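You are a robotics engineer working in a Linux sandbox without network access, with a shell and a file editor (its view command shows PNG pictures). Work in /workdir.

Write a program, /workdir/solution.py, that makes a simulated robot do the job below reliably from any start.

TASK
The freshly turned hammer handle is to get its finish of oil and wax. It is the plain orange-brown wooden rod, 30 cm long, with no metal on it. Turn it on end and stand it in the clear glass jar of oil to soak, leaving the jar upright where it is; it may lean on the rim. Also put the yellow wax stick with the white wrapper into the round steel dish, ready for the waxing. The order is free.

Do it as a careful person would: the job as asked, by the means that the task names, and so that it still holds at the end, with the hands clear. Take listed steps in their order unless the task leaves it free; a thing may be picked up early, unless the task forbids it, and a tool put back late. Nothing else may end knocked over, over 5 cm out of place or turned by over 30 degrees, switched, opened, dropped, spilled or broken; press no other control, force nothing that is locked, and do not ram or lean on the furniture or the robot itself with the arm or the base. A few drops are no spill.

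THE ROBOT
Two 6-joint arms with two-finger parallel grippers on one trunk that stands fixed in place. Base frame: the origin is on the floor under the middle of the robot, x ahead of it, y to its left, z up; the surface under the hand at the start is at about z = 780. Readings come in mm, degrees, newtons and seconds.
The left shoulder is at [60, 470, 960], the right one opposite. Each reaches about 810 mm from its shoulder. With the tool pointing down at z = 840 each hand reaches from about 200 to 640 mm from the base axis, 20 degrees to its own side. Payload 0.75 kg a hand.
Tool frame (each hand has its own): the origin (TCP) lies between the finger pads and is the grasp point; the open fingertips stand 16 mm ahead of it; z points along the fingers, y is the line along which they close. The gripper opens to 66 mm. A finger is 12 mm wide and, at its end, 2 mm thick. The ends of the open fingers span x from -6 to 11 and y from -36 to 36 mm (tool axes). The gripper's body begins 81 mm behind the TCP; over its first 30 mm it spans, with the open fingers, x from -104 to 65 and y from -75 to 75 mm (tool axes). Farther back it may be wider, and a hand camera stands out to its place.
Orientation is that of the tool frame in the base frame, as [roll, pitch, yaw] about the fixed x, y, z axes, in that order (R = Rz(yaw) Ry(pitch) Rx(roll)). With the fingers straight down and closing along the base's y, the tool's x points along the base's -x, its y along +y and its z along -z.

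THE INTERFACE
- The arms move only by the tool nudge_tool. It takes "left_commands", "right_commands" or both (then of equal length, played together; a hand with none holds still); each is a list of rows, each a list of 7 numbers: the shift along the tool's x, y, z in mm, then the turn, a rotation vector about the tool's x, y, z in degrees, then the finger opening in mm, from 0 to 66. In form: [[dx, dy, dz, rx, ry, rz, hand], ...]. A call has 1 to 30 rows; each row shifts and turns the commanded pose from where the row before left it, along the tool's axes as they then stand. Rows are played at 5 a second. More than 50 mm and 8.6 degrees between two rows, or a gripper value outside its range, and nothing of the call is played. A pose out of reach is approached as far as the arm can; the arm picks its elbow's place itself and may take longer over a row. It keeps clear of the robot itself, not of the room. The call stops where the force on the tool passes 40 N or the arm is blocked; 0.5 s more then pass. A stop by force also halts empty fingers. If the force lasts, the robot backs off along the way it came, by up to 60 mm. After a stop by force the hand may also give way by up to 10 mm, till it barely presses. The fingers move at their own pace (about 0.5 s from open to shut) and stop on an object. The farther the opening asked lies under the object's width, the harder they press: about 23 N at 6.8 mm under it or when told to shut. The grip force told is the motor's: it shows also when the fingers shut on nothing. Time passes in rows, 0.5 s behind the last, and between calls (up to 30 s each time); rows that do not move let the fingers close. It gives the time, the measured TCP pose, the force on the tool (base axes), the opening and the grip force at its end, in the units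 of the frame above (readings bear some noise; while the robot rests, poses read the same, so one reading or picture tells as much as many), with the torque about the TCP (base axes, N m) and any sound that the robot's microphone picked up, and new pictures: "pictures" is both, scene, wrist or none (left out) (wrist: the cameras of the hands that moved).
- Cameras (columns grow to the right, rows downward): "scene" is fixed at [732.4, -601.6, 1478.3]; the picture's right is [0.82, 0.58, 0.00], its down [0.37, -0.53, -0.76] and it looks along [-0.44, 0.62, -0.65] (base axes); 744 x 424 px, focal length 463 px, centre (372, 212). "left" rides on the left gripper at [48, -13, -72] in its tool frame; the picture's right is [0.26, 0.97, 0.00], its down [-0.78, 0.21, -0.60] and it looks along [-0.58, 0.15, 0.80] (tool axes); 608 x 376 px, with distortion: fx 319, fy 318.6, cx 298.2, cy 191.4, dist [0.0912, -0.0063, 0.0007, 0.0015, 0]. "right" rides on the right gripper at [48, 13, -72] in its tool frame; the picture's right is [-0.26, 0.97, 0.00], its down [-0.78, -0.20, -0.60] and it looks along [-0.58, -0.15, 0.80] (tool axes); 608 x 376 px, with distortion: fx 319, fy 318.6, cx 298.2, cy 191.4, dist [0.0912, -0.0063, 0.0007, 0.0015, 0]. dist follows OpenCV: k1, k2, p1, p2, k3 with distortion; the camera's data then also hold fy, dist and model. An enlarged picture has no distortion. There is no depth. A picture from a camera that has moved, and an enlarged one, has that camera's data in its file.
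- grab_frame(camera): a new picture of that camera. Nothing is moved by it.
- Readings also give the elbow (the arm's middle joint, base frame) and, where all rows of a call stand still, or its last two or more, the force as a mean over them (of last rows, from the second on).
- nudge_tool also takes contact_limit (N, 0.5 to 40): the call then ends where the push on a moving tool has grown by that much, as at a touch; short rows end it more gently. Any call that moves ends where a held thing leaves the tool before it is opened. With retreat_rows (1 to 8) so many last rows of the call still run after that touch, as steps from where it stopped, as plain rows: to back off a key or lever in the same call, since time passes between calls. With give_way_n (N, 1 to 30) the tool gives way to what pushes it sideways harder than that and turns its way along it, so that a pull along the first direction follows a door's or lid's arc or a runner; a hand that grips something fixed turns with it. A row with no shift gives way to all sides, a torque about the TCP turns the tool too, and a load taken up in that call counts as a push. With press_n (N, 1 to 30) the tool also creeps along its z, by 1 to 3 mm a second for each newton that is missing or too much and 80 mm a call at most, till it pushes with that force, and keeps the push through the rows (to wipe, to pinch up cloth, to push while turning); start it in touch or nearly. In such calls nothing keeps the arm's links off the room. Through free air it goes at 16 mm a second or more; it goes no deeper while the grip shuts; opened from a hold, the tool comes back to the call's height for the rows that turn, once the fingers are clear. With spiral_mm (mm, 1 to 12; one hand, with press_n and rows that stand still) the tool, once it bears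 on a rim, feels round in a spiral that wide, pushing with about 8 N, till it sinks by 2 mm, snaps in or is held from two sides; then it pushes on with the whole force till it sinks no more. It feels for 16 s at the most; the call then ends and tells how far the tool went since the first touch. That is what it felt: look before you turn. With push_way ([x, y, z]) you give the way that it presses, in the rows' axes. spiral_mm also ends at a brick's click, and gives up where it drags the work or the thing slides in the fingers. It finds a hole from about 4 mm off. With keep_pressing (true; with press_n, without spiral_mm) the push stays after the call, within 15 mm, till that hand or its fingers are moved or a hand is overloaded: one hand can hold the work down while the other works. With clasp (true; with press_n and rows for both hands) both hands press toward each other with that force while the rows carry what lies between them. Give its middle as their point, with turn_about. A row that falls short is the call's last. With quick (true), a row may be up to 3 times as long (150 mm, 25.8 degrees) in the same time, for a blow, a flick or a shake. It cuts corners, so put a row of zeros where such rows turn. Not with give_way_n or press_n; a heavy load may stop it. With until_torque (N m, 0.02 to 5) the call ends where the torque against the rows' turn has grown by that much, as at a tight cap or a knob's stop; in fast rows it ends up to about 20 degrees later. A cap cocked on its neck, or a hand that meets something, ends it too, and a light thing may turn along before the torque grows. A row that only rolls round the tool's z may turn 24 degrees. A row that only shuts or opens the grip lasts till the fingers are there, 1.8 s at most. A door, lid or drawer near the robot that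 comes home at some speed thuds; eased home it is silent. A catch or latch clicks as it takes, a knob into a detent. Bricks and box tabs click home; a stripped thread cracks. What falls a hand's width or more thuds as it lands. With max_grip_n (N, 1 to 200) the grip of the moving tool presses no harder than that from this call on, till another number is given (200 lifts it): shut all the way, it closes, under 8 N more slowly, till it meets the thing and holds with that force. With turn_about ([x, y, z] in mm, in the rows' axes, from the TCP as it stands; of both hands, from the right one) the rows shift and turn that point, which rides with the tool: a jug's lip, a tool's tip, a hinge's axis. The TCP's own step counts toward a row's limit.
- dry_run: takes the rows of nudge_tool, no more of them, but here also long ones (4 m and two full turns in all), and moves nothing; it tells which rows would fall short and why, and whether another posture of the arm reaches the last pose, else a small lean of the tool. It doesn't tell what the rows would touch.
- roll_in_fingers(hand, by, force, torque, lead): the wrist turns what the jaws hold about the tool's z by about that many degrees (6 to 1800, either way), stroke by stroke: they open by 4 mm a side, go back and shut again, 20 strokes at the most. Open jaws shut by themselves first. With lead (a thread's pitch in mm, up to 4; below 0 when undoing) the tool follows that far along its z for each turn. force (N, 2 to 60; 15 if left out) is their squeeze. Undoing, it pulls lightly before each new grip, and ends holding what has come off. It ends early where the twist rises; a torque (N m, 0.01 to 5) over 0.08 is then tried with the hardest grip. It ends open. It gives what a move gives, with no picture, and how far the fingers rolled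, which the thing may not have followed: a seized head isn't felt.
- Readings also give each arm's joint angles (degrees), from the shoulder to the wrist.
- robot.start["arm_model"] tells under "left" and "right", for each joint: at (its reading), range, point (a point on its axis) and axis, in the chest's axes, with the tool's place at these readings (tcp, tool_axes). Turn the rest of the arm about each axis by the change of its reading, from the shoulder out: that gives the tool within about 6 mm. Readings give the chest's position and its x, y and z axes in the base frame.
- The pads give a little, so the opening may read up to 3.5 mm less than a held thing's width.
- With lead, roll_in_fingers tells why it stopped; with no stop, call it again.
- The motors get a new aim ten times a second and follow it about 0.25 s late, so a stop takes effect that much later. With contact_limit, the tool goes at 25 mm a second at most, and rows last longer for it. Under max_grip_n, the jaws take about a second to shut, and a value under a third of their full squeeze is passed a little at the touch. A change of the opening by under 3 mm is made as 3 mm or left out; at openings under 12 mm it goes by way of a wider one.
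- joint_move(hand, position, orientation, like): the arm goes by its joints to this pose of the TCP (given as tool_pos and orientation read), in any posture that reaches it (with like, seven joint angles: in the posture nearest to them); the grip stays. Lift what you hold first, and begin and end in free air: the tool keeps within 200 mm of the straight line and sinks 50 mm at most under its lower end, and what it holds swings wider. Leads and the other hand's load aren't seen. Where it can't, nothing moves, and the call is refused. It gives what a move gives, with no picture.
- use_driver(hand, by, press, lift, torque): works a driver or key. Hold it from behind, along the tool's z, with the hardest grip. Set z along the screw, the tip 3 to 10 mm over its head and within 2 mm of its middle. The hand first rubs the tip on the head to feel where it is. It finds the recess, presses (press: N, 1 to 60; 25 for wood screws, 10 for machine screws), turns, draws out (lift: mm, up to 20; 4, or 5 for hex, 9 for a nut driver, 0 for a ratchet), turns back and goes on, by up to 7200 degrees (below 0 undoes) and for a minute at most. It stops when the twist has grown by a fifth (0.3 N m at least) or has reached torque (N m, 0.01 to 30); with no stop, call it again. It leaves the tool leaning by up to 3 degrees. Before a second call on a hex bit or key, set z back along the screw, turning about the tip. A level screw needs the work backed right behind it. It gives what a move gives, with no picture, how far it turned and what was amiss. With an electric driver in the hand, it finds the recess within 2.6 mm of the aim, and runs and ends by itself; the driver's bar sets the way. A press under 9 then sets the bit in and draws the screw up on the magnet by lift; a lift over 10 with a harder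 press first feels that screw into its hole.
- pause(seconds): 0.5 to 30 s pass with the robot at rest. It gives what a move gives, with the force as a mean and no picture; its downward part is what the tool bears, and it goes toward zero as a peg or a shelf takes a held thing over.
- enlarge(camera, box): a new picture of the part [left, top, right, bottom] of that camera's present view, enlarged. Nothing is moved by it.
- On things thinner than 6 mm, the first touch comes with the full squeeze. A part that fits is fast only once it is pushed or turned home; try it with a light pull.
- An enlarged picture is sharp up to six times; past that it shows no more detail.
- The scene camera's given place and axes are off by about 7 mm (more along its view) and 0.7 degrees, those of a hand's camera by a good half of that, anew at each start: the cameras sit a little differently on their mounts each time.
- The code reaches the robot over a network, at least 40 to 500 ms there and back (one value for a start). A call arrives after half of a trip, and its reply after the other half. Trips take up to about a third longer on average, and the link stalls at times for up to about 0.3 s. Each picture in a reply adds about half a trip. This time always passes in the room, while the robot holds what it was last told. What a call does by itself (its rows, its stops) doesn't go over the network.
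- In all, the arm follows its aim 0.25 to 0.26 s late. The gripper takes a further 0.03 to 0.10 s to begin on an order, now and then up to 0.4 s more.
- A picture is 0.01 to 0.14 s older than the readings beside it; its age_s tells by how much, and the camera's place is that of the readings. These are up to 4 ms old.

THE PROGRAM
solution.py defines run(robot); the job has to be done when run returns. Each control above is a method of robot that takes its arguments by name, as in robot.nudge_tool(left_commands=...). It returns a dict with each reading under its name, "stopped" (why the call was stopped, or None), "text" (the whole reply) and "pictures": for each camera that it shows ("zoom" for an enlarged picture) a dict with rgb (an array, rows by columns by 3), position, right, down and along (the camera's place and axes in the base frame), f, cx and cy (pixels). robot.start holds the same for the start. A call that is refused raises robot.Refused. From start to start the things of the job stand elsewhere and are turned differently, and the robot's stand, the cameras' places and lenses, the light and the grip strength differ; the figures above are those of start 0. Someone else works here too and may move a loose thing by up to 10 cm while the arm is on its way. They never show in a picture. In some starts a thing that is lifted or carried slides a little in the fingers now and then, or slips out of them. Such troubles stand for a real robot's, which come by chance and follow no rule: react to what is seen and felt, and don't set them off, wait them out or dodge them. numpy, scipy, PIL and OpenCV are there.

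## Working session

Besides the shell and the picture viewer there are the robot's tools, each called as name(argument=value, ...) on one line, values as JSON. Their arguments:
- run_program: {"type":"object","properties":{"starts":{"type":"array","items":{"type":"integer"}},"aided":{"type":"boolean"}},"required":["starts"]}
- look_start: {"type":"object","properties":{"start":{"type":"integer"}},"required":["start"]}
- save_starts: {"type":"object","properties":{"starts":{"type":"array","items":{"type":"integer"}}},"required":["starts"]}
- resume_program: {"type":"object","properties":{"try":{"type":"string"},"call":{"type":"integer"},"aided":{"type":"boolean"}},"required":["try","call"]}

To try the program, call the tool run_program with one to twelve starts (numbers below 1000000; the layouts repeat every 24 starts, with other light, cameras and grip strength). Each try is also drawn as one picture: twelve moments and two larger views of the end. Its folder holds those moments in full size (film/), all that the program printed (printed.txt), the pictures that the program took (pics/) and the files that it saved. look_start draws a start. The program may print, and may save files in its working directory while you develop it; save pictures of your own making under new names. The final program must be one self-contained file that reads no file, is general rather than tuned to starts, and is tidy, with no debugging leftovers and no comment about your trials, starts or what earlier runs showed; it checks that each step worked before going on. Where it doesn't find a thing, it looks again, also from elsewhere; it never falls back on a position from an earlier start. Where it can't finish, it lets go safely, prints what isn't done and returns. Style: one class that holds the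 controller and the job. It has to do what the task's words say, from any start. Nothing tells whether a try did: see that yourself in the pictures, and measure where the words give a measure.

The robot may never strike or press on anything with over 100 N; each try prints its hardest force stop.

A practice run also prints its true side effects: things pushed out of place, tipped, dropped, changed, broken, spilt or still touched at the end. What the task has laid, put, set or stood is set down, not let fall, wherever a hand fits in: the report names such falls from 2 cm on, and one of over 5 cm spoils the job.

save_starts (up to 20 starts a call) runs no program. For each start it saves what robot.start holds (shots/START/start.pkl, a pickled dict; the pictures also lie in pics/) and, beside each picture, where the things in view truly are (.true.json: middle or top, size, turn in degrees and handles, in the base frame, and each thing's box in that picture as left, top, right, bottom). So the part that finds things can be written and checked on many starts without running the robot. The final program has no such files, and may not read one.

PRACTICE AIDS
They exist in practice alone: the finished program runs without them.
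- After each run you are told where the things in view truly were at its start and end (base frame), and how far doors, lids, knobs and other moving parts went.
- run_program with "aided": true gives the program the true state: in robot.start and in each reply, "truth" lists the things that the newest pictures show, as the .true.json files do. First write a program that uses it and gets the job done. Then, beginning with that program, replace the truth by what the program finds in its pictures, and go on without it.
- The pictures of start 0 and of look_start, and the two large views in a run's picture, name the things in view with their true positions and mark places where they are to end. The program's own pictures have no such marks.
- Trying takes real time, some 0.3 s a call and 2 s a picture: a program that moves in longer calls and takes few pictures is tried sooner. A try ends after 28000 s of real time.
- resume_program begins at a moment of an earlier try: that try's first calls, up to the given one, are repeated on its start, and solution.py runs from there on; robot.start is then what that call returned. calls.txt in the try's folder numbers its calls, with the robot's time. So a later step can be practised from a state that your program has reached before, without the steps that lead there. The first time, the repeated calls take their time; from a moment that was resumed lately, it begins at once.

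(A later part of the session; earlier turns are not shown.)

```bash
cd /workdir/dev && sed -n 420,900p core.py
```

```text
    def grasps(name):
        """Tool poses in the frame of a lying stick, with the fingertips just off the table."""
        stick = STICKS[name]
        along, lean, tilt, side = grid(stick.grips, (-12, 0, 12), range(-50, 51, 10), (0, 180))
        rotation = turn('XYZ', lean, 180 + tilt, side)
        tips = np.transpose(grid((-2, 7.5), (-stick.opening / 2 - 2, stick.opening / 2 + 2), [16]))
        height = 4 - stick.rest - (tips @ rotation[:, 2].T).min(0)
        position = np.c_[along, -height * np.tan(np.radians(lean)), height]
        grazing = 2 * ramp(rotation[:, 2] @ SIGHT, -0.75, -0.3)
        liking = (tilt / 45) ** 2 + (lean / 7) ** 2 + ((along - stick.balance) / 28) ** 2 + grazing
        return pose(position, rotation), liking

    @staticmethod
    def approach(grasp):
        """Two poses from which the hand's camera sees the grasp, the grasp itself and the lift."""
        up = np.cross([1, 0, 0], grasp[..., :3, 1])
        up = up * np.sign(up[..., 2:])
        slant = np.degrees(np.arccos(-(up * (grasp[..., :3, :3] @ SIGHT)).sum(-1)))
        looking = grasp @ pose(rotation=turn('Y', (slant - 40).clip(0)))
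        across_sight = looking[..., :3, :3] @ np.cross([0, 1, 0], SIGHT)
        stages = []
        for height in (75, 35):
            back = -(height * (up * across_sight).sum(-1) + 17.5) / across_sight[..., 0]
            stages.append(pose(height * up + np.clip(back, -90, 90)[..., None] * [1, 0, 0]) @ looking)
        return np.stack(stages + [grasp, pose(55 * up) @ grasp], -3)

    def berths(self, name, fine=False):
        """Poses for a stick in its vessel, either end down, and the point that touches down."""
        stick = STICKS[name]
        vessel, middle = VESSELS[stick.vessel], self.things[stick.vessel][:3, 3]
        headings = range(0, 360, 5 if fine else 15)
        if name == 'handle':
            end, heading, slope = grid((1, -1), headings, [90])
            under, aside, retreat, liking = 0, 0, 90, 0.5 * (end < 0)
        else:
            # The wax is longer than the dish's floor is wide: it lies aslant, up against the rim.
            end, heading, slope = grid((1, -1), headings, range(31, 50, 3) if fine else (34, 44))
            under, aside, retreat, liking = stick.rest, 27, 0, 0.7 * ramp(slope, 34, 44)
        rotation = turn('ZY', heading, end * slope)
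        feet = np.c_[end * stick.half, 0 * end, np.full_like(end, -under)]
        landing = middle + UP * vessel.floor + turn('Z', heading)[..., 0] * (end * aside)[:, None]
        depth = vessel.height - vessel.floor
        return SimpleNamespace(poses=pose(landing - (rotation @ feet[..., None])[..., 0], rotation),
                               feet=feet, liking=liking, heights=(depth + 25, depth - 15),
                               retreat=retreat)

    def nearest_berth(self):
        """The stages and the foot for putting the load in with little turning from how it hangs."""
        name, hand = self.load.name, self.load.hand
        berths = self.berths(name, fine=True)
        turning = Rotation.from_matrix(berths.poses[:, :3, :3] @ self.things[name][:3, :3].T).magnitude()
        near = np.argsort(turning)[:16 if name == 'handle' else 70]
        stages = self.descent(self.load.held, berths)[near]
        cost, joints = self.strain(hand, stages, name)
        travel = abs(joints[:, :, 0] - self.arms[hand].joints).sum(-1)
        cost[travel > 130] = np.inf
        total = (np.maximum(cost, EASY / 2) + travel / 30 + (np.degrees(turning[near]) / 10) ** 2
                 + berths.liking[near])
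        flip, index = np.unravel_index(total.argmin(), total.shape)
        if cost[flip, index] > HARD:
            raise RuntimeError(f'this way into the {STICKS[name].vessel} is too tight')
        return stages[index], berths.feet[near[index]]

    def bare_spots(self, name):
        """Poses for a stick on parts of the table where the scene's picture shows only wood."""
        stick = STICKS[name]
        x, y, heading = grid(range(300, 561, 40), range(-280, 281, 40), range(0, 360, 30))
        poses = pose(np.c_[x, y, np.full_like(x, TABLE + stick.rest)], turn('Z', heading))
        area = place(poses, np.transpose(grid(np.linspace(-1, 1, 21) * (stick.half + 15),
                                              np.arange(-45, 46, 15), [-stick.rest])))
        bare = self.sample(self.overview.bare[..., None], self.project(self.overview, area)[0], 0, 0)
        room = self.room(*self.stick_balls(name, poses), name).min(1)
        fitness = bare.mean(1) * (room > 35)
        poses = poses[fitness > min(0.98, fitness.max() - 0.01)]
        return SimpleNamespace(poses=poses, feet=np.tile(-UP * stick.rest, (len(poses), 1)),
                               liking=1.5 * ramp(poses[:, 0, 3], 380, 300), heights=(55, 25),
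                               retreat=0)

    def clear_footprint(self, name):
        """Mark the place from which a stick is taken as bare."""
        self.paint(self.overview.bare, 1, self.overview, SHAPES[name], self.things[name], 7)

    @staticmethod
    def descent(held, goals):
        """Tool poses over each goal, on the way in, at the goal and drawn back from it."""
        tool = goals.poses @ inv(held)
        above = [pose(UP * height) @ tool for height in goals.heights]
        return np.stack(above + [tool, tool @ pose([0, 0, -goals.retreat])], -3)

    def carry_cost(self, hand, held, joints, name, goals):
        """What each goal costs in either wrist posture, for a hand that comes from these joints."""
        stages = self.descent(held, goals)
        cost, there = self.strain(hand, stages, name, alone=True)
        return cost + goals.liking + abs(there[..., 0, :] - joints).sum(-1) / 250

    def strain(self, hand, tools, name=None, lying=None, alone=False):
        """Cost and joint angles, in either wrist posture, for passing through a row of tool poses.

        The cost grows near the end of the reach or of a joint's range, with a straight wrist and
        close to obstacles. The named stick is the one worked on; it counts only where it lies.
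        With alone, the other arm is taken to have made way.
        """
        joints, reach = self.solve(hand, tools)
        balls = self.arm_balls(hand, joints[0], STICKS[name].opening if name else WIDE)
        room = self.room(*balls, name, None if alone else OTHER[hand])
        fingers = 2 * len(FINGER_BALLS)
        room[..., fingers:] = np.minimum(room[..., fingers:], self.over_table(*balls)[..., fingers:] - 10)
        if lying is not None:
            beside = self.from_stick(name, lying, balls[0]) - balls[1]
            room[..., fingers:] = np.minimum(room, beside + 5)[..., fingers:]
        margin = np.minimum(joints - JOINT_RANGE[0], JOINT_RANGE[1] - joints).min(-1)
        cost = 0
        for value, free, limit in ((reach, 540, 588), (margin, 13, 3), (abs(joints[..., 4]), 35, 13),
                                   (room.min(-1), 28, 6)):
            share = np.maximum((value - free) / (limit - free), 0).max(-1)
            cost = cost + 3 * share ** 2 + 3 * share ** 8
        jump = abs(np.diff(joints, axis=-2)).max((-1, -2), initial=0)
        return cost + 2 * HARD * (jump > 70), joints

    def watch(self, hand, vessel, stages, flip):
        """Bring the free hand's camera to where it sees the load go in, and is not in its way."""
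        arm, carrier = self.arms[hand], OTHER[hand]
        target = self.things[vessel][:3, 3] + UP * VESSELS[vessel].height
        heading, slope, distance = grid(range(0, 360, 12), (28, 38, 48, 58), (250, 310, 370, 440))
        tools, sight = self.viewpoints(hand, target, heading, slope, distance)
        cost, joints = self.strain(hand, tools[:, None], self.load.name)
        own = self.arm_balls(hand, joints[0, :, 0], WIDE)
        there = self.solve(carrier, stages)[0][flip]
        coming = np.linspace(self.arms[carrier].joints, there[0], 7)[1:-1]
        points = target + np.vstack([disc(UP, 40, 40), np.outer((-40, 35, 70), UP)])
        eyes, scene = (tools @ arm.mount)[:, :3, 3], self.lens['scene'].pose[:3, 3]
        for angles in there[:2]:
            cost += 4 * self.hidden(eyes, points, *self.arm_balls(carrier, angles, WIDE))
        cost += (5 * self.hidden(scene, points, *own)
                 + 6 * (sight @ (stages[0] @ self.load.held)[:3, 0]) ** 4
                 + 3 * (sight @ unit(target - scene)) ** 4
                 + 40 * ramp(self.from_carrier(there, *own), 70, 10) ** 2
                 + 10 * ramp(self.from_carrier(coming, *own), 80, 20)
                 + ((distance - 280) / 130) ** 2 + ((slope - 40) / 25) ** 2
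                 + abs(joints[:, :, 0] - arm.joints).sum(-1) / 300)
        if cost.min() > HARD:
            return self.park(hand)
        self.set_fingers(hand, WIDE)
        self.travel(hand, joints[np.unravel_index(cost.argmin(), cost.shape)][0])

    def viewpoints(self, hand, target, heading, slope, distance):
        """Tool poses that put a point into the part of the picture that the fingers leave free."""
        mount = self.arms[hand].mount
        rotation = turn('ZY', heading, 115 + slope)
        sight = rotation @ mount[:3, :3] @ unit(np.array([0, -0.2, 1]))
        return pose(target - sight * distance[:, None] - rotation @ mount[:3, 3], rotation), sight

    @staticmethod
    def hidden(eye, points, balls, radii):
        """The share of the points that the balls hide from an eye."""
        rays = (points - eye[..., None, :])[..., None, :]
        balls = (balls - eye[..., None, :])[..., None, :, :]
        along = np.clip((balls * rays).sum(-1) / (rays ** 2).sum(-1), 0, 1)
        return (norm(balls - along[..., None] * rays, axis=-1) < radii).any(-1).mean(-1)

    def routes(self, hand, goal, daring):
        """Lists of joint angles that lead to the goal clear of everything, the best first."""
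        arm, found = self.arms[hand], []
        for stops, count in ((0, 1), (1, 150), (2, 200)):
            share = np.sort(self.dice.random((count, stops, 1)), 1)
            detour = self.dice.normal([0, -20, 0, 0, 0, 0], [15, 12, 18, 20, 20, 25], (count, stops, 6))
            vias = arm.joints + share * (goal - arm.joints) + detour * self.dice.uniform(0, daring, (count, 1, 1))
            vias = np.clip(vias, JOINT_RANGE[0] + 8, JOINT_RANGE[1] - 8)
            vias[..., 2] = np.maximum(vias[..., 2], 35)
            nodes = np.concatenate([np.tile(arm.joints, (count, 1, 1)), vias,
                                    np.tile(goal, (count, 1, 1))], 1)
            share = np.linspace(0, 1, 24 - 6 * stops)[:, None]
            path = nodes[:, :-1, None] + share * np.diff(nodes, axis=1)[:, :, None]
            path = path.reshape(count, -1, 6)
            tools = self.forward(hand, path)[0]
            room = self.room_on_the_way(hand, path, tools)
            way = np.cumsum(norm(np.diff(tools[..., :3, 3], axis=1, prepend=tools[:, :1, :3, 3]), axis=-1), 1)
            wanted = np.minimum(room[:, :1] + way / 5, room[:, -1:].clip(15) + (way[:, -1:] - way) / 5)
            lack = (np.minimum(wanted, 40) - room).max(1).clip(0)
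            cost = way[:, -1] + abs(np.diff(nodes, axis=1)).sum((1, 2)) + 60 * stops + 40 * lack
            if self.load and self.load.hand == hand:
                # What slips from the fingers should land on the bench, and not fall far.
                cost += 2 * (tools[..., 2, 3].max(1) + (300 - tools[..., 0, 3].min(1)).clip(0))
            cost[(lack > 20) | (vias[..., 4] ** 2 < 100).any(1)] = np.inf
            if stops == 0 and lack[0] < 3:
                yield nodes[0, 1:]
            else:
                found += [(cost[i], nodes[i, 1:]) for i in np.argsort(cost)[:3] if cost[i] < np.inf]
        yield from (nodes for _, nodes in sorted(found, key=lambda route: route[0]))

    def room_on_the_way(self, hand, joints, tools):
        """How far the arm, and what it carries, stay from everything at these joint angles."""
        name = self.load.name if self.load and self.load.hand == hand else None
        balls, radii = self.arm_balls(hand, joints, self.arms[hand].gap)
        room = np.minimum(self.room(balls, radii, name, OTHER[hand]), self.over_table(balls, radii) - 10).min(-1)
        if name:
            load, radius = self.load_balls(tools)
            links = slice(-2 * len(LINK_BALLS), None)
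            own = norm(load[..., None, :] - balls[..., None, links, :], axis=-1) - radii[links]
            near = [self.room(load, radius, name, OTHER[hand]), self.over_table(load, radius), own.min(-1) + 15 - radius]
            if name == 'wax' and 'jar' in self.things:
                # The wax is not carried over the open oil.
                near.append(norm(load[..., :2] - self.things['jar'][:2, 3], axis=-1) - 35)
            room = np.minimum(room, np.min(near, (0, -1)))
        return room

    def room(self, balls, radii, but, other=None):
        """How far each ball is from the robot's stand, the things but one, and the other arm."""
        gaps = np.hypot((balls[..., 0] - STAND_FRONT).clip(0), (balls[..., 2] - STAND_TOP).clip(0))
        if other:
            arm = self.arms[other]
            for centre, radius in zip(*self.arm_balls(other, arm.joints, arm.gap, coarse=True)):
                gaps = np.minimum(gaps, norm(balls - centre, axis=-1) - radius)
        for name, thing in self.things.items():
            if name in VESSELS:
                vessel, away = VESSELS[name], balls - thing[:3, 3]
                wall = vessel.base + (vessel.rim - vessel.base) * ramp(away[..., 2], 0, vessel.height)
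                gaps = np.minimum(gaps, np.hypot(norm(away[..., :2], axis=-1) - wall,
                                                 (away[..., 2] - vessel.height).clip(0)) - 2)
            elif name != but:
                gaps = np.minimum(gaps, self.from_stick(name, thing, balls))
        return gaps - radii

    def from_carrier(self, joints, balls, radii):
        """How close a set of balls gets to the load and its arm at any of these joint angles."""
        hand = self.load.hand
        arm, sizes = self.arm_balls(hand, joints, WIDE)
        load, size = self.load_balls(self.forward(hand, joints)[0])
        sizes = np.r_[sizes, np.full(load.shape[1], size + 5)]
        gaps = norm(balls[..., None, None, :] - np.hstack([arm, load]), axis=-1) - sizes
        return (gaps.min((-1, -2)) - radii).min(-1)

    @staticmethod
    def over_table(balls, radii):
        return balls[..., 2] - radii - TABLE

    @staticmethod
    def from_stick(name, thing, points):
        stick = STICKS[name]
        local = abs((points - thing[:3, 3]) @ thing[:3, :3]) - [stick.half - 12, 0, 0]
        return norm(local.clip(0), axis=-1) - stick.radius

    def arm_balls(self, hand, joints, gap, coarse=False):
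        """Centres and radii of balls that fill the fingers, the gripper and the arm's links."""
        tool, elbow, wrist = self.forward(hand, joints)
        finger = FINGER_BALLS + [0, gap / 2, 0, 0]
        gripper = np.vstack([finger, finger * [1, -1, 1, 1], BODY_BALLS])
        if coarse:
            gripper = np.array([[0, 0, -15, 50], [-70, 0, -105, 50], [10, -40, -85, 55],
                                [10, 40, -85, 55], [0, 0, -150, 45]])
        links = [start[..., None, :] + LINK_BALLS * (end - start)[..., None, :]
                 for start, end in ((wrist, elbow), (elbow, self.arms[hand].shoulder))]
        return (np.concatenate([place(tool, gripper[:, :3])] + links, -2),
                np.r_[gripper[:, 3], np.repeat([42, 50], len(LINK_BALLS))])

    @staticmethod
    def stick_balls(name, poses):
        stick = STICKS[name]
        axis = np.outer(np.linspace(-1, 1, 11) * (stick.half - 8), [1, 0, 0])
        return place(poses, axis), stick.radius

    def load_balls(self, tools):
        return self.stick_balls(self.load.name, tools @ self.load.held)

    # ------------------------------------------------------------------------------ kinematics

    def correct(self, hand, tool):
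        """Take note of where the tool truly is at the present reading."""
        arm = self.arms[hand]
        arm.shift = tool[:3, 3] - arm.reading[:3, 3]
        arm.twist = arm.reading[:3, :3].T @ tool[:3, :3]
        arm.located = True

    def corrected(self, hand, reading):
        """Where the tool truly is when the motors read this pose."""
        arm = self.arms[hand]
        return pose(reading[..., :3, 3] + arm.shift, reading[..., :3, :3] @ arm.twist)

    def as_read(self, hand, tool):
        arm = self.arms[hand]
        return pose(tool[..., :3, 3] - arm.shift, tool[..., :3, :3] @ arm.twist.T)

    def tool(self, hand):
        return self.corrected(hand, self.arms[hand].reading)

    def forward(self, hand, joints):
        """The tool's pose, the elbow and the wrist at these joint angles."""
        arm, mirror = self.arms[hand], -SIDE[hand]
        swing, lift, bend, roll, pitch, spin = np.moveaxis(joints, -1, 0)
        elbow = arm.shoulder + UPPER_ARM * turn('ZY', mirror * swing, lift + ELBOW_BEND)[..., 2]
        forearm = turn('ZY', mirror * swing, lift + bend)
        wrist = elbow + FOREARM * forearm[..., 2]
        rotation = forearm @ turn('ZYZ', mirror * roll, pitch, mirror * spin)
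        tool = self.corrected(hand, pose(wrist + HAND * rotation[..., 2], rotation))
        return tool, elbow + arm.shift, wrist + arm.shift

    def solve(self, hand, tool):
        """Joint angles for a tool pose in both wrist postures, and the wrist's reach."""
        reading, mirror = self.as_read(hand, tool), -SIDE[hand]
        wrist = reading[..., :3, 3] - HAND * reading[..., :3, 2] - self.arms[hand].shoulder
        reach = norm(wrist, axis=-1)
        swing = np.degrees(np.arctan2(wrist[..., 1], wrist[..., 0]))
        lean, inner, outer = np.degrees(np.arccos(np.clip([
            wrist[..., 2] / reach,
            (UPPER_ARM ** 2 + reach ** 2 - FOREARM ** 2) / (2 * UPPER_ARM * reach),
            (FOREARM ** 2 + reach ** 2 - UPPER_ARM ** 2) / (2 * FOREARM * reach)], -1, 1)))
        rest = np.swapaxes(turn('ZY', swing, lean + outer), -1, -2) @ reading[..., :3, :3]
        postures = []
        for sign in (1, -1):
            roll = np.degrees(np.arctan2(sign * rest[..., 1, 2], sign * rest[..., 0, 2]))
            pitch = sign * np.degrees(np.arccos(np.clip(rest[..., 2, 2], -1, 1)))
            spin = np.degrees(np.arctan2(sign * rest[..., 2, 1], -sign * rest[..., 2, 0]))
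            postures.append(np.stack([mirror * swing, lean - inner - ELBOW_BEND, inner + outer + ELBOW_BEND,
                                      mirror * roll, pitch, mirror * spin], -1))
        return np.array(postures), reach

    # ---------------------------------------------------------------------------------- moving

    def note(self, reply, mover=None):
        """Take over the readings of a reply, and notice when the load has left the fingers."""
        for hand, arm in self.arms.items():
            rotation = Rotation.from_euler('xyz', reply[f'{hand}_orientation'], degrees=True)
            arm.reading = pose(reply[f'{hand}_tool_pos'], rotation.as_matrix())
            arm.joints = np.delete(reply[f'{hand}_joint angles'], 2)    # the third is fixed
            arm.gap = reply[f'{hand}_finger_gap']
            if mover is None or (hand == mover and reply['stopped']):
                arm.aim = arm.reading[:3, :3]       # the orientation that is commanded
        if self.load:
            name, hand = self.load.name, self.load.hand
            if self.arms[hand].gap < EMPTY:
                self.load = None
                del self.things[name]
                raise RuntimeError(f'the {name} slipped out of the fingers')
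            self.things[name] = self.tool(hand) @ self.load.held

    def nudge(self, hand, steps):
        """Play steps, each a pose in the frame of the one before; tells if they were stopped."""
        arm = self.arms[hand]
        spins = Rotation.from_matrix(steps[:, :3, :3]).as_rotvec(degrees=True)
        rows = np.c_[steps[:, :3, 3], spins, np.full(len(steps), arm.opening)]
        reply = self.robot.nudge_tool(**{f'{hand}_commands': rows.round(3).tolist()})
        for step in steps:
            arm.aim = arm.aim @ step[:3, :3]
        self.note(reply, hand)
        return bool(reply['stopped'])

    def set_fingers(self, hand, opening):
        arm = self.arms[hand]
        if opening != arm.opening:
            arm.opening = opening
            self.nudge(hand, pose(np.zeros((4, 3))))

    def push(self, hand, shift, spin=np.zeros(3), step=15.0):
        """Move the commanded pose by a shift and a spin in the base's axes."""
        count = int(np.clip(np.ceil(max(norm(shift) / step, np.degrees(norm(spin)) / 4)), 1, 29))
        start = pose(rotation=self.arms[hand].aim)
        path = np.array([moved(start, share * shift, share * spin)
                         for share in (*np.linspace(0, 1, count + 1), 1)])
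        return self.nudge(hand, inv(path[:-1]) @ path[1:])

    def glide(self, hand, goal, tolerance, foot=None, gentle=False, level=False):
        """Move in a straight line, and make up for the joints' give until the readings agree.

        What counts is the tool's origin or, if given, a point of the load; its height counts
        fully only with level.
        """
        point = np.zeros(3) if foot is None else place(self.load.held, foot)[0]
        stops = 0
        for attempt in range(8):
            tool = self.tool(hand)
            miss, spin = (place(goal, point) - place(tool, point))[0], offset(tool, goal)[1]
            if not level and -15 < miss[2] < 8:
                miss[2] = 0
            askew = np.degrees(norm(spin)) > (1.5 if attempt == 0 else max(2.5, tolerance))
            if stops > 1 or attempt == 7 or (norm(miss) < tolerance and not askew):
                break
            shift = miss + (place(tool, point) - place(moved(tool, spin=spin * askew), point))[0]
            stops += self.push(hand, shift, spin * askew, step=7 if gentle else 15)
        if norm(miss) > tolerance + 6:
            raise RuntimeError(f'the {hand} hand stays {norm(miss):.0f} mm short of its goal')

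    def withdraw(self, hand, goal):
        """Move in a straight line into free air, where going a little too far does no harm."""
        way = offset(self.tool(hand), goal)[0]
        for _ in range(4):
            shift, spin = offset(self.tool(hand), goal)
            if shift @ way <= 15 * norm(way):
                return
            self.push(hand, shift, spin)

    def sink(self, hand, height):
        """Go down by about this much, until the hand no longer follows; then ease off.

        The force readings are mostly the joints' friction, so they cannot tell of a light touch.
        """
        lag, moving = 0, False
        while height > -25 and lag < 32:
            stride, before = np.clip(height - 8, 7, 20), self.tool(hand)[2, 3]
            self.push(hand, -UP * stride, step=4)
            sunk = before - self.tool(hand)[2, 3]
            height, lag = height - sunk, lag + stride - sunk
            if moving and sunk < 0.35 * stride:
                break
            if sunk > 0.7 * stride:
                lag, moving = 0, True
        self.push(hand, UP * min(lag + 4, 16))

    def travel(self, hand, goal):
        """Go through free air by the joints."""
        arm = self.arms[hand]
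        if abs(goal - arm.joints).max() < 5:
            return
        arm.located = False     # the readings are off in another way in another posture
        for attempt, daring in enumerate((1, 1, 1.4, 1.8, 1.4, 1.8)):
            for route in self.routes(hand, goal, daring):
                start = arm.joints
                for joints in route:
                    # The robot often refuses to pass a straight wrist, which rows can do.
                    by_rows = attempt > 0 or joints[4] * arm.joints[4] < 0
                    if not (self.swing(hand, joints) or (by_rows and self.follow(hand, joints))):
                        break
                else:
                    return
                if abs(arm.joints - start).max() > 2:
                    break
        raise RuntimeError(f'the {hand} arm finds no free way')

    def swing(self, hand, joints):
        """One move by the joints; false if the robot will not make it."""
        joints = joints - [0, SAG, 0, 0, 0, 0]
        reading = self.as_read(hand, self.forward(hand, joints)[0])
        angles = Rotation.from_matrix(reading[:3, :3]).as_euler('xyz', degrees=True)
        try:
            reply = self.robot.joint_move(hand=hand, position=reading[:3, 3].tolist(),
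                                          orientation=angles.tolist(),
                                          like=np.insert(joints, 2, 0).tolist())
        except self.robot.Refused:
            return False
        self.arms[hand].aim = reading[:3, :3]
        self.note(reply, hand)
        if reply['stopped']:
            raise RuntimeError(f'the {hand} arm was stopped: {reply["stopped"]}')
        return True

    def follow(self, hand, joints):
        """The same move by the joints, played as rows; false if the arm does not get there."""
        arm = self.arms[hand]
        count = int(abs(joints - arm.joints) @ [2, 2, 1.5, 1, 1, 1] / 6.5) + 1
        path = self.as_read(hand, self.forward(hand, np.linspace(arm.joints, joints, count + 1))[0])
        steps = inv(path[:-1]) @ path[1:]
        for first in range(0, count, 30):
            if self.nudge(hand, steps[first:first + 30]):
                raise RuntimeError(f'the {hand} arm was stopped on its way')
        return abs(joints - arm.joints).max() < 12

    def arrive(self, hand, tool, flip, lift=0):
        """Travel to a pose, or to above it with the shoulder raised by some degrees."""
        self.travel(hand, self.solve(hand, tool)[0][flip] - [0, lift, 0, 0, 0, 0])

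    def park(self, hand):
        """Take a hand out of the other's way and out of the scene camera's view of the table."""
        aside = pose([250, 380 * SIDE[hand], 1100], turn('ZY', -25 * SIDE[hand], 180))
        self.arrive(hand, aside, 0)

    # ----------------------------------------------------------------------------------- finding

    def calibrate(self, hand):
        """Find how the camera sits on the gripper from where it sees the fingertips."""
        view, tool = self.view(hand), self.tool(hand)
        view.clear[:] = 1
        view.clear[int(self.project(view, place(tool, -12 * UP))[0][0, 1]):] = 0
        shape = self.finger_shape(self.arms[hand].gap, 50, 0.02)
        sight = unit(tool[:3, 3] - view.pose[:3, 3])
        guesses = [moved(tool, sight * depth) for depth in (-6, 0, 6)]
        guess = self.search(view, shape, guesses, disc(sight, 12, 1.5), 1.5)[0]
        fit = self.refine(view, shape, guess, np.array([4, 4, 4, 0.4, 0.4, 0.4]), 3)
        if fit.score > 0.5:
            self.arms[hand].mount = inv(fit.pose) @ view.pose

    def survey(self):
        """Find all things, with the hands out of the way."""
```

```bash
cd /workdir/dev && sed -n 900,1372p core.py
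```

```text
        """Find all things, with the hands out of the way."""
        first = self.overview is None
        for hand in () if first else SIDE:
            self.park(hand)
        self.overview = self.view('scene')
        for name, stick in STICKS.items():
            if name in self.done and self.in_vessel('scene', name):
                self.confirm('scene', stick.vessel, self.things[stick.vessel])
            else:
                self.find(stick.vessel, whole=self.overview)
                self.find(name, whole=self.overview)
        for hand in SIDE if first else ():
            self.look({}, [hand], landmarks=True)

    def refresh(self):
        """Check on the things that the scene camera can see; true if one had to be found anew."""
        names = [name for name in self.things if name not in self.done and self.doubt[name] < 5
                 and not (self.load and self.load.name == name)]
        changed = False
        for name in names:
            before = self.things[name]
            view = self.view('scene', {name: before})
            if self.load:
                view = self.past_load(view, self.things[self.load.name])
            if self.match(view, SHAPES[name], before, 2).seen > 0.6 and not self.confirm('scene', name, before, view):
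                self.find(name)
            if name not in self.things:
                return True
            shift, spin = offset(before, self.things[name])
            changed |= norm(shift) > 10 or (name in STICKS and np.degrees(norm(spin)) > 8)
        return changed

    def seek_load_and_vessel(self):
        """Take the load aside, so that it and its vessel are in plain view, and find both anew."""
        name, hand = self.load.name, self.load.hand
        self.back_out()
        self.park(OTHER[hand])
        aside = self.arms[hand].joints - np.outer((15, 25, 35, -20, 0), [1, 0, 0, 0, 0, 0])
        room = self.room_on_the_way(hand, aside, self.forward(hand, aside)[0])
        self.travel(hand, aside[np.minimum(room, 30).argmax()])
        self.find(STICKS[name].vessel)
        self.look({name: 60}, ['scene', hand])

    def find(self, name, whole=None):
        """Look for a thing where it was, on the table and in its vessel, from more and more places."""
        self.done.discard(name)
        for camera in self.lookouts():
            score = name in self.things and self.confirm(camera, name, self.things[name])
            plain = PROOF[name] + 0.15
            for guess in self.scan(whole or self.view(camera), name) if score < plain else ():
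                if score < plain:
                    score = max(score, self.confirm(camera, name, guess, rival=score))
            if (name in STICKS and self.in_vessel(camera, name, score)) or score:
                return
            whole = None
        self.things.pop(name, None)
        if self.load and name == STICKS[self.load.name].vessel:
            raise RuntimeError(f'the {name} is nowhere to be seen')

    def lookouts(self):
        """The scene camera; then again with the hands aside; then the hands, moved over the table."""
        yield 'scene'
        free = [hand for hand in SIDE if not (self.load and self.load.hand == hand)]
        for hand in free:
            self.park(hand)
        yield 'scene'
        for x, y in ((450, 60), (580, -40), (400, -100), (520, 260)):
            for hand in free:
                target = np.array([x, y * SIDE[hand], TABLE])
                tools, _ = self.viewpoints(hand, target, *grid(range(0, 360, 20), (50, 60), [380]))
                cost, joints = self.strain(hand, tools[:, None])
                cost = cost + abs(joints[:, :, 0] - self.arms[hand].joints).sum(-1) / 300
                if cost.min() < EASY:
                    self.set_fingers(hand, WIDE)
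                    self.travel(hand, joints[np.unravel_index(cost.argmin(), cost.shape)][0])
                    yield hand
                    self.park(hand)

    @staticmethod
    def resting(name):
        return TABLE + (STICKS[name].rest if name in STICKS else 0)

    def scan(self, view, name):
        """The likeliest poses for a thing anywhere on the table."""
        shape = SHAPES[name]
        anchor = shape[0][1].mean(0) * [name != 'handle', 0, 1]
        middle = np.array([520, -100, self.resting(name)])
        shifts = disc(UP, 560, 4.0)
        shifts = shifts[abs(shifts[:, 0]) < 320]
        colour = view.maps[..., shape[0][0]]
        sizes = 3 if name in STICKS else int(view.f / 24), int(view.f / 14)
        blurred = np.dstack([cv2.blur(colour, (size, size)) for size in sizes])
        pixels = self.project(view, middle + anchor * UP + shifts)[0]
        here, around = (self.sample(blurred, pixels, k, 0) for k in (0, 1))
        count = np.clip((here > 0.4).sum(), 1, 4000 if name in STICKS else None)
        shifts = shifts[np.argsort((here <= 0.4) + around - here)[:count]]
        headings = np.arange(0, 360, {'handle': 3, 'wax': 8}.get(name, 360))
        guesses = pose(middle, turn('Z', headings)) @ pose(anchor * [-1, 0, 0])
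        return self.search(view, shape, guesses, shifts, 4.0, 4)

    def confirm(self, camera, name, guess, view=None, rival=0):
        """Fit a thing on the table near a guess; if it is there, keep its pose and give its score."""
        view, scene = view or self.view(camera, {name: guess}), camera == 'scene'
        play = ON_TABLE * (1 if scene else [1, 1, 15, 4, 4, 1])
        shifts, fits = disc(UP, 16 if scene else 32, 2.0), []
        if name == 'handle':
            shifts = shifts + 2 * np.outer(shifts @ guess[:3, 0], guess[:3, 0])
        for end in (0, 180) if name in STICKS else [0]:
            guesses = [moved(guess, spin=UP * np.radians(end + angle))
                       for angle in (range(-8, 9, 2) if name in STICKS else [0])]
            best = self.search(view, SHAPES[name], guesses, shifts, 2.0)[0]
            fits.append(self.refine(view, SHAPES[name], best, play))
        fit = max(fits, key=lambda fit: fit.score)
        if fit.score < max(PROOF[name], rival) or fit.seen < 0.4 or not self.filled(name, fit):
            return 0
        heading = np.degrees(np.arctan2(fit.pose[1, 0], fit.pose[0, 0])) * (name in STICKS)
        self.things[name] = pose(np.r_[fit.pose[:2, 3], self.resting(name)], turn('Z', heading))
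        self.doubt[name] = 1.5 if scene else 25
        return fit.score

    def filled(self, name, fit):
        """Whether a fitted outline has the thing's colour within it."""
        colour, part = SHAPES[name][0]
        inner = [part.mean(0) + share * (part - part.mean(0)) for share in (0.3, 0.55, 0.8)]
        pixels = self.project(fit.view, place(fit.pose, np.vstack(inner)))[0]
        pixels = pixels[self.sample(fit.view.clear[..., None], pixels, 0, 0) > 0]
        return self.sample(fit.view.maps, pixels, colour, 0).sum() >= 0.42 * len(pixels)

    def in_vessel(self, camera, name, rival=0):
        """Whether a stick is seen resting in its vessel, with a better score than a rival place."""
        stick = STICKS[name]
        if stick.vessel not in self.things:
            return False
        vessel, middle = VESSELS[stick.vessel], self.things[stick.vessel][:3, 3]
        if name == 'handle':
            slope, heading = grid([90 * end + lean for end in (1, -1) for lean in (0, 5, 10, 15, 20)], range(0, 360, 20))
            rotation = turn('ZY', heading, slope)
            rising = rotation[..., 0] * np.sign(rotation[:, 2:, 0])
            position = UP * (vessel.floor + 55) + rising * (stick.half - 55)
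        else:
            slope, heading = grid(range(-32, 33, 8), range(0, 360, 12))
            rotation, position = turn('ZY', heading, slope), UP * (vessel.floor + 31)
        guesses = pose(middle + position, rotation)
        view = self.view(camera, {stick.vessel: self.things[stick.vessel], name: guesses[0]})
        sight = unit(middle - view.pose[:3, 3])
        shifts = disc(sight, 21 if camera == 'scene' else 39, 3.0)
        fits = [self.refine(view, SHAPES[name], self.search(view, SHAPES[name], some, shifts, 3.0)[0],
                            np.array([6, 6, 6, 8, 8, 8]))
                for some in np.array_split(guesses, 2 if name == 'handle' else 3)]
        fit = max(fits, key=lambda fit: fit.score)
        if fit.score < max(0.5, rival) or fit.seen < 0.4:
            return False
        self.things[name] = fit.pose
        self.done.add(name)
        return True

    def look(self, wanted, cameras, landmarks=False):
        """Fit the hands' true poses and the load's to new pictures; true if all wanted is seen.

        Each wanted thing comes with the distance within which it is sought. With landmarks, the
        other things on the table are used too, where they are plainly seen.
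        """
        others = [name for name in self.things if landmarks and name not in (*wanted, *self.done)]
        carried = self.load.name if self.load else None
        framed = {name: self.things[name] for name in wanted}
        sightings = []
        for view in [self.view(camera, framed if camera == 'scene' else None) for camera in cameras]:
            if self.load and carried not in wanted:
                view = self.past_load(view, self.things[carried])
            for name in (*wanted, *others):
                fit = self.spot(view, name, wanted.get(name, 15))
                if fit.seen > 0.25 and fit.score > (0.48 if name in wanted else 0.65) \
                        and (name == carried or self.filled(name, fit)):
                    sightings.append((name, fit))
                elif view.camera == 'scene' and name in VESSELS and fit.seen > 0.6 and fit.score < 0.35:
                    return False
                if name == carried:
                    view = self.past_load(view, fit.pose)
        while sightings:
            priors = {fit.view.camera: (self.tool(fit.view.camera), HAND_PLAY)
                      for _, fit in sightings if fit.view.camera != 'scene'}
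            for name, _ in sightings:
                # Only the scene camera can tell that a thing is elsewhere and not the hand.
                placed = any(fit.view.camera == 'scene' for other, fit in sightings if other == name)
                doubt = 1 if placed else self.doubt[name] / 20
                play = ON_TABLE * [doubt, doubt, 1, 1, 1, doubt]
                if name == carried:
                    play = IN_HAND[name] * np.repeat([0.4 if self.arms[self.load.hand].located else 1, 1], 3)
                priors[name] = (self.things[name], play)
            poses = {key: prior for key, (prior, _) in priors.items()}
            for noise in (20, 8, 3, 1.5):
                self.adjust(sightings, poses, priors, noise)
            for reach in (3, 2, 1.5):
                checked = [(name, self.match(fit.view, SHAPES[name], poses[name], reach)) for name, fit in sightings]
                self.adjust(checked, poses, priors, 0.6)
            kept = [after.score / before.score for (_, before), (_, after) in zip(sightings, checked)]
            if min(kept) > 0.6:
                break
            del sightings[int(np.argmin(kept))]
        if not sightings:
            return False
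        for key, found in poses.items():
            if key in SIDE:
                self.correct(key, found)
            else:
                self.things[key] = found
        if carried in poses:
            hand = self.load.hand
            self.load.held = self.centred(inv(self.tool(hand)) @ poses[carried])
            self.correct(hand, poses[carried] @ inv(self.load.held))
        return set(wanted) <= set(poses)

    def spot(self, view, name, slack):
        """The best fit of a thing in one picture, near where it is expected."""
        guesses, play = [self.things[name]], IN_PICTURE
        ray = guesses[0][:3, 3] - view.pose[:3, 3]
        sight = unit(ray)
        if self.load and self.load.name == name:
            slipped = pose(rotation=turn('Y', np.linspace(-0.5, 0.5, 11) * slack))
            guesses, play = self.tool(self.load.hand) @ slipped @ self.load.held, IN_HAND[name]
        elif view.camera in SIDE and not self.arms[view.camera].located:
            slack += min(0.12 * norm(ray), 45)
        guesses = [moved(guess, spin=sight * np.radians(angle))
                   for guess in guesses for angle in np.linspace(-1, 1, 7) * min(9, slack / 4)]
        guess = self.search(view, SHAPES[name], guesses, disc(sight, slack, 3.0), 3.0)[0]
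        return self.refine(view, SHAPES[name], guess, play)

    # ---------------------------------------------------------------------------------- pictures

    @staticmethod
    def optics(picture):
        axes = Rotation.from_matrix(np.c_[picture['right'], picture['down'], picture['along']])
        return SimpleNamespace(pose=pose(picture['position'], axes.as_matrix()), f=float(picture['f']),
                               centre=np.float32([picture['cx'], picture['cy']]) - 0.5)

    @staticmethod
    def hues(rgb):
        """Red over green, green over blue, and brightness, all as logarithms."""
        red, green, blue = np.moveaxis(np.log(rgb.astype(np.float32) + 6), -1, 0)
        return red - green, green - blue, green

    def wood_hue(self, rgb):
        red, yellow, light = self.hues(rgb)
        wood = (red > 0.1) & (yellow > 0.3) & (light > 4.4) & (rgb[..., 0] < 250)
        return (np.median(red[wood]), np.median(yellow[wood])) if wood.any() else (0.3, 0.6)

    def view(self, camera, things=None):
        """A new picture, enlarged round the given things, with its features and what hides it."""
        size, lens = np.array(self.size[camera]), self.lens[camera]
        if camera in SIDE:
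            lens.pose = self.tool(camera) @ self.arms[camera].mount
        low, high, depth = 0 * size, size, np.inf
        if things:
            pixels, depths = self.project(lens, np.vstack(
                [place(thing, part) for name, thing in things.items() for _, part in SHAPES[name]]))
            depth = depths.mean()
            half = np.maximum(np.ptp(pixels, axis=0) / 2 + 60 * lens.f / max(depth, 60), size / 12)
            half = np.minimum(half, size / 2)
            middle = np.clip((pixels.min(0) + pixels.max(0)) / 2, half, size - half)
            low, high = middle - half, middle + half
        box = [int(edge) for edge in (*low, *high)]
        picture = self.robot.enlarge(camera=camera, box=box)['pictures']['zoom']
        view = self.optics(picture)
        view.camera, view.rgb = camera, picture['rgb']
        if camera in SIDE:
            view.pose = lens.pose
        self.add_features(view)
        self.mask_arms(view, depth)
        return view

    def add_features(self, view):
        """Maps of how each pixel differs from the bench's wood, whatever the light."""
        red, yellow, light = self.hues(view.rgb)
        red, yellow = red - self.wood[view.camera][0], yellow - self.wood[view.camera][1]
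        # Where the red is overexposed, it is made up from the yellow that goes with it.
        red = np.where(view.rgb[..., 0] < 250, red, np.maximum(red, yellow))
        wood = (abs(red) < 0.08) & (abs(yellow) < 0.17)
        if wood.mean() > 0.05:
            red, yellow, light = (hue - np.median(hue[wood]) for hue in (red, yellow, light))
        else:
            light = light - np.percentile(light, 75)
        grey, black = ramp(-red - yellow, 0.2, 0.5), ramp(-light, 0.3, 1.0)
        # The oil is dark amber but where it mirrors a lamp; such a patch is wider than a shaving.
        amber = ramp(yellow - light, 0.3, 1.2) * ramp(yellow, -0.1, 0.15)
        width = int(6 * view.f / max(view.pose[2, 3] - TABLE, 200)) | 1
        sheen = cv2.morphologyEx(ramp(-red - yellow, 0.3, 0.55) * ramp(light, -0.7, -0.4),
                                 cv2.MORPH_OPEN, np.ones((width, width)))
        view.maps = np.dstack([ramp(red, 0.04, 0.28) * ramp(light, -1.8, -1.3),
                               ramp(red + 0.3 * yellow, -0.02, 0.13) * ramp(light, -1.5, -1.1),
                               ramp(-red - yellow, 0.03, 0.38) * ramp(light, -1.2, -0.6),
                               grey, -4 * light, black, np.maximum(amber, sheen)]).astype(np.float32)
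        view.bare = np.float32((abs(red) < 0.08) & (abs(yellow) < 0.17) & (light > -0.8))

    def mask_arms(self, view, depth):
        """Mark the pixels that the robot's own parts cover, as far as they lie before a depth."""
        view.clear = np.ones(view.rgb.shape[:2], np.uint8)
        for hand, arm in self.arms.items():
            if hand == view.camera:
                fingers = self.finger_shape(arm.gap, 66, 0.3)
                self.paint(view.clear, 0, view, fingers, self.tool(hand), view.f / 40)
                continue
            balls, radii = self.arm_balls(hand, arm.joints, arm.gap)
            for pixel, distance, radius in zip(*self.project(view, balls), radii):
                if radius < distance < depth + 10:
                    cv2.circle(view.clear, np.int32(pixel), int((radius + 3) * view.f / distance), 0, -1)

    def past_load(self, view, load):
        """The same view without the load, and with a wider margin round all that hides it."""
        view = SimpleNamespace(**{**vars(view), 'clear': view.clear.copy()})
        depth = self.project(view, load[:3, 3])[1]
        if depth > 30:
            self.paint(view.clear, 0, view, SHAPES[self.load.name], load, 1)
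        width = 2 * int(5 * view.f / max(depth, 300)) + 1
        view.clear = cv2.erode(view.clear, np.ones((width, width)))
        return view

    def paint(self, image, value, view, shape, thing, border):
        for _, part in shape:
            hull = cv2.convexHull(np.int32(self.project(view, place(thing, part))[0].round()))
            cv2.fillConvexPoly(image, hull, value)
            cv2.polylines(image, [hull], True, value, int(border))

    @staticmethod
    def finger_shape(gap, length, flare):
        tip = np.array([[x, gap / 2 + y, 16] for x in (-2.1, 7.4) for y in (0, 1.6)])
        root = tip + length * np.array([[x, y, -1] for x in (-0.18, 0.33) for y in (0, flare)])
        return [(BLACK, np.vstack([tip, root]) * [1, side, 1]) for side in (1, -1)]

    @staticmethod
    def project(view, points):
        local = (points - view.pose[:3, 3].astype(points.dtype)) @ view.pose[:3, :3].astype(points.dtype)
        depth = np.maximum(local[..., 2], 1.0)
        return local[..., :2] * (view.f / depth)[..., None] + view.centre, depth

    @staticmethod
    def sample(maps, pixels, features, outside):
        height, width = maps.shape[:2]
        column, row = np.moveaxis(np.int32(np.floor(pixels + 0.5)), -1, 0)
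        inside = (column >= 0) & (column < width) & (row >= 0) & (row < height)
        return np.where(inside, maps[row * inside, column * inside, features], outside)

    def outline(self, view, shape, thing, step):
        """Points along a shape's outline in a picture, their outward normals and their features."""
        eye, parts = (inv(thing) @ view.pose)[:3, 3], []
        for feature, cloud in shape:
            pixels, depth = self.project(view, place(thing, cloud))
            if depth.min() > 12:
                hull = cv2.convexHull(np.float32(pixels), returnPoints=False)[:, 0]
                edges = np.roll(pixels[hull], -1, 0) - pixels[hull]
                parts.append(SimpleNamespace(feature=feature, ring=cloud[hull], pixels=pixels[hull],
                                             normals=unit(edges[:, ::-1] * [1, -1] + 1e-9),
                                             distance=norm(cloud.mean(0) - eye)))
        opaque = shape[-1][0] != DARKER      # a vessel's inner outline shows within its outer one
        points, normals, features = [np.zeros((0, 3))], [np.zeros((0, 2))], [np.zeros(0, int)]
        for part in parts:
            sides = np.roll(part.ring, -1, 0) - part.ring
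            lengths = norm(sides, axis=1)
            ends = np.cumsum(lengths)
            stations = np.arange(step / 2, ends[-1], step)
            side = np.searchsorted(ends, stations)
            line = part.ring[side] + sides[side] * (1 - (ends[side] - stations) / lengths[side])[:, None]
            pixels, depth = self.project(view, place(thing, line))
            beyond = pixels + part.normals[side] * (view.f / depth)[:, None]
            shown = np.ones(len(line), bool)
            for other in parts:
                if opaque and other is not part and (other.feature == part.feature or other.distance < part.distance):
                    shown &= ((beyond[:, None] - other.pixels) * other.normals).sum(-1).max(1) > 0
            points.append(line[shown])
            normals.append(part.normals[side][shown])
            features.append(np.full(shown.sum(), part.feature))
        return np.vstack(points), np.vstack(normals), np.concatenate(features)

    def search(self, view, shape, guesses, shifts, step, count=1):
        """Of all guesses with all shifts, those whose outline has the most contrast across it."""
        scale = view.f / max(self.project(view, guesses[0][:3, 3])[1], 60)
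        maps = cv2.GaussianBlur(view.maps, (0, 0), max(0.4, 0.35 * step * scale))
        maps[view.clear == 0] = np.nan
        scores = np.zeros((len(guesses), len(shifts)))
        for guess, score in zip(guesses, scores):
            points, normals, features = self.outline(view, shape, guess, 6.0)
            if len(points) >= 8:
                pixels, depth = self.project(view, np.float32(place(guess, points)) + np.float32(shifts)[:, None])
                across = np.float32(normals) * (0.9 * step * view.f / np.maximum(depth, 30))[..., None]
                contrast = np.clip(self.sample(maps, pixels - across, features, np.nan)
                                   - self.sample(maps, pixels + across, features, np.nan), -0.4, 1)
                score[:] = np.nansum(contrast, 1) / np.maximum(np.isfinite(contrast).sum(1), 0.6 * len(points))
        found = []
        for _ in range(count):
            guess, shift = np.unravel_index(scores.argmax(), scores.shape)
            found.append(moved(guesses[guess], shifts[shift]))
            scores[:, norm(shifts - shifts[shift], axis=1) < 40] = -1
        return found

    def match(self, view, shape, thing, reach):
        """Pair outline points with the edges within reach, and tell what share has one right there."""
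        points, normals, features = self.outline(view, shape, thing, 3.0)
        pixels, depth = self.project(view, place(thing, points))
        fit = SimpleNamespace(view=view, pose=thing, points=points[:0], score=0.0, seen=0.0)
        if len(points) < 8:
            return fit
        scale = view.f / np.maximum(depth, 30)
        width, span = max(1.2, 0.5 * np.median(scale)), max(2.5, reach * np.median(scale))
        offsets = np.arange(-span, span + 0.01, 0.5)

        def across(image, shift):
            at = np.float32(pixels[:, None] + normals[:, None] * (offsets + shift)[:, None])
            return cv2.remap(image, at[..., 0], at[..., 1], cv2.INTER_LINEAR)

        clear = (across(view.clear, -width) & across(view.clear, width)).all(1) & (depth > 20)
        steps = np.zeros((len(points), len(offsets)), np.float32)
        for feature in set(features):
            image = np.ascontiguousarray(view.maps[..., feature])
            contrast = sum(across(image, -k * width) - across(image, k * width) for k in (0.5, 1, 1.5)) / 3
            steps[features == feature] = contrast[features == feature]
        peaks = np.zeros_like(steps)
        peaks[:, 1:-1] = steps[:, 1:-1] * ((steps[:, 1:-1] >= steps[:, :-2]) & (steps[:, 1:-1] > steps[:, 2:]))
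        best = (np.tanh(peaks) * (1 - 0.5 * (offsets / span) ** 2)).argmax(1)
        strength = ramp(peaks[np.arange(len(points)), best], 0.12, 0.45) * clear
        found = np.flatnonzero(strength)
        before, peak, after = (steps[found, best[found] + k] for k in (-1, 0, 1))
        gaps = offsets[best[found]] + 0.25 * (before - after) / (before - 2 * peak + after - 1e-9)
        fit.points, fit.normals, fit.weights = points[found], normals[found], strength[found]
        fit.pixels = pixels[found] + fit.normals * gaps[:, None]
        fit.seen = clear.mean()
        votes = ramp(steps[:, abs(offsets) <= max(1.5, np.median(scale))].max(1), 0.12, 0.45)
        fit.score = votes[clear].sum() / max(clear.sum(), 0.4 * len(points))
        return fit

    def refine(self, view, shape, guess, play, reach=5.0):
        """Draw a shape's outline onto the edges in one picture."""
        poses = {'thing': guess}
        for reach in (reach, 0.7 * reach, 3, 2, 1.5):
            self.adjust([('thing', self.match(view, shape, poses['thing'], reach))], poses,
                        {'thing': (guess, play)}, max(0.6, reach / 3))
        return self.match(view, shape, poses['thing'], 1.5)

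    def adjust(self, sightings, poses, priors, noise):
        """Robust least squares: move things and hands until outlines lie on their matched edges."""
        slots = {key: slice(6 * k, 6 * k + 6) for k, key in enumerate(priors)}
        firmness = block_diag(*[guess[:3, :3] / spread ** 2 @ guess[:3, :3].T for guess, play in priors.values()
                                for spread in (play[:3], np.radians(play[3:]))])

        def follow_hands():
            for _, fit in sightings:
                if fit.view.camera in priors:
                    fit.view.pose = poses[fit.view.camera] @ self.arms[fit.view.camera].mount

        for _ in range(3):
            follow_hands()
            normal, pull = firmness.copy(), firmness @ np.ravel([offset(poses[key], priors[key][0]) for key in priors])
            for name, fit in sightings:
                if not len(fit.points):
                    continue
                view, points = fit.view, place(poses[name], fit.points)
                pixels, depth = self.project(view, points)
                errors = ((fit.pixels - pixels) * fit.normals).sum(1) * depth / view.f
                ways = np.c_[fit.normals, ((view.centre - pixels) * fit.normals).sum(1) / view.f] @ view.pose[:3, :3].T
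                spread = np.maximum(noise, 0.6 * depth / view.f)
                weights = fit.weights / (spread ** 2 + errors ** 2) * min(1, 30 / len(errors))
                slopes = np.zeros((len(errors), len(pull)))
                for key, sign in ((name, 1), (view.camera, -1)):
                    if key in priors:
                        slopes[:, slots[key]] = sign * np.c_[ways, np.cross(points - poses[key][:3, 3], ways)]
                normal += slopes.T @ (slopes * weights[:, None])
                pull += slopes.T @ (weights * errors)
            change = np.linalg.solve(normal, pull)
            for key, slot in slots.items():
                poses[key] = moved(poses[key], *change[slot].reshape(2, 3))
        follow_hands()


def run(robot):
    FinishingJob(robot).run()
```

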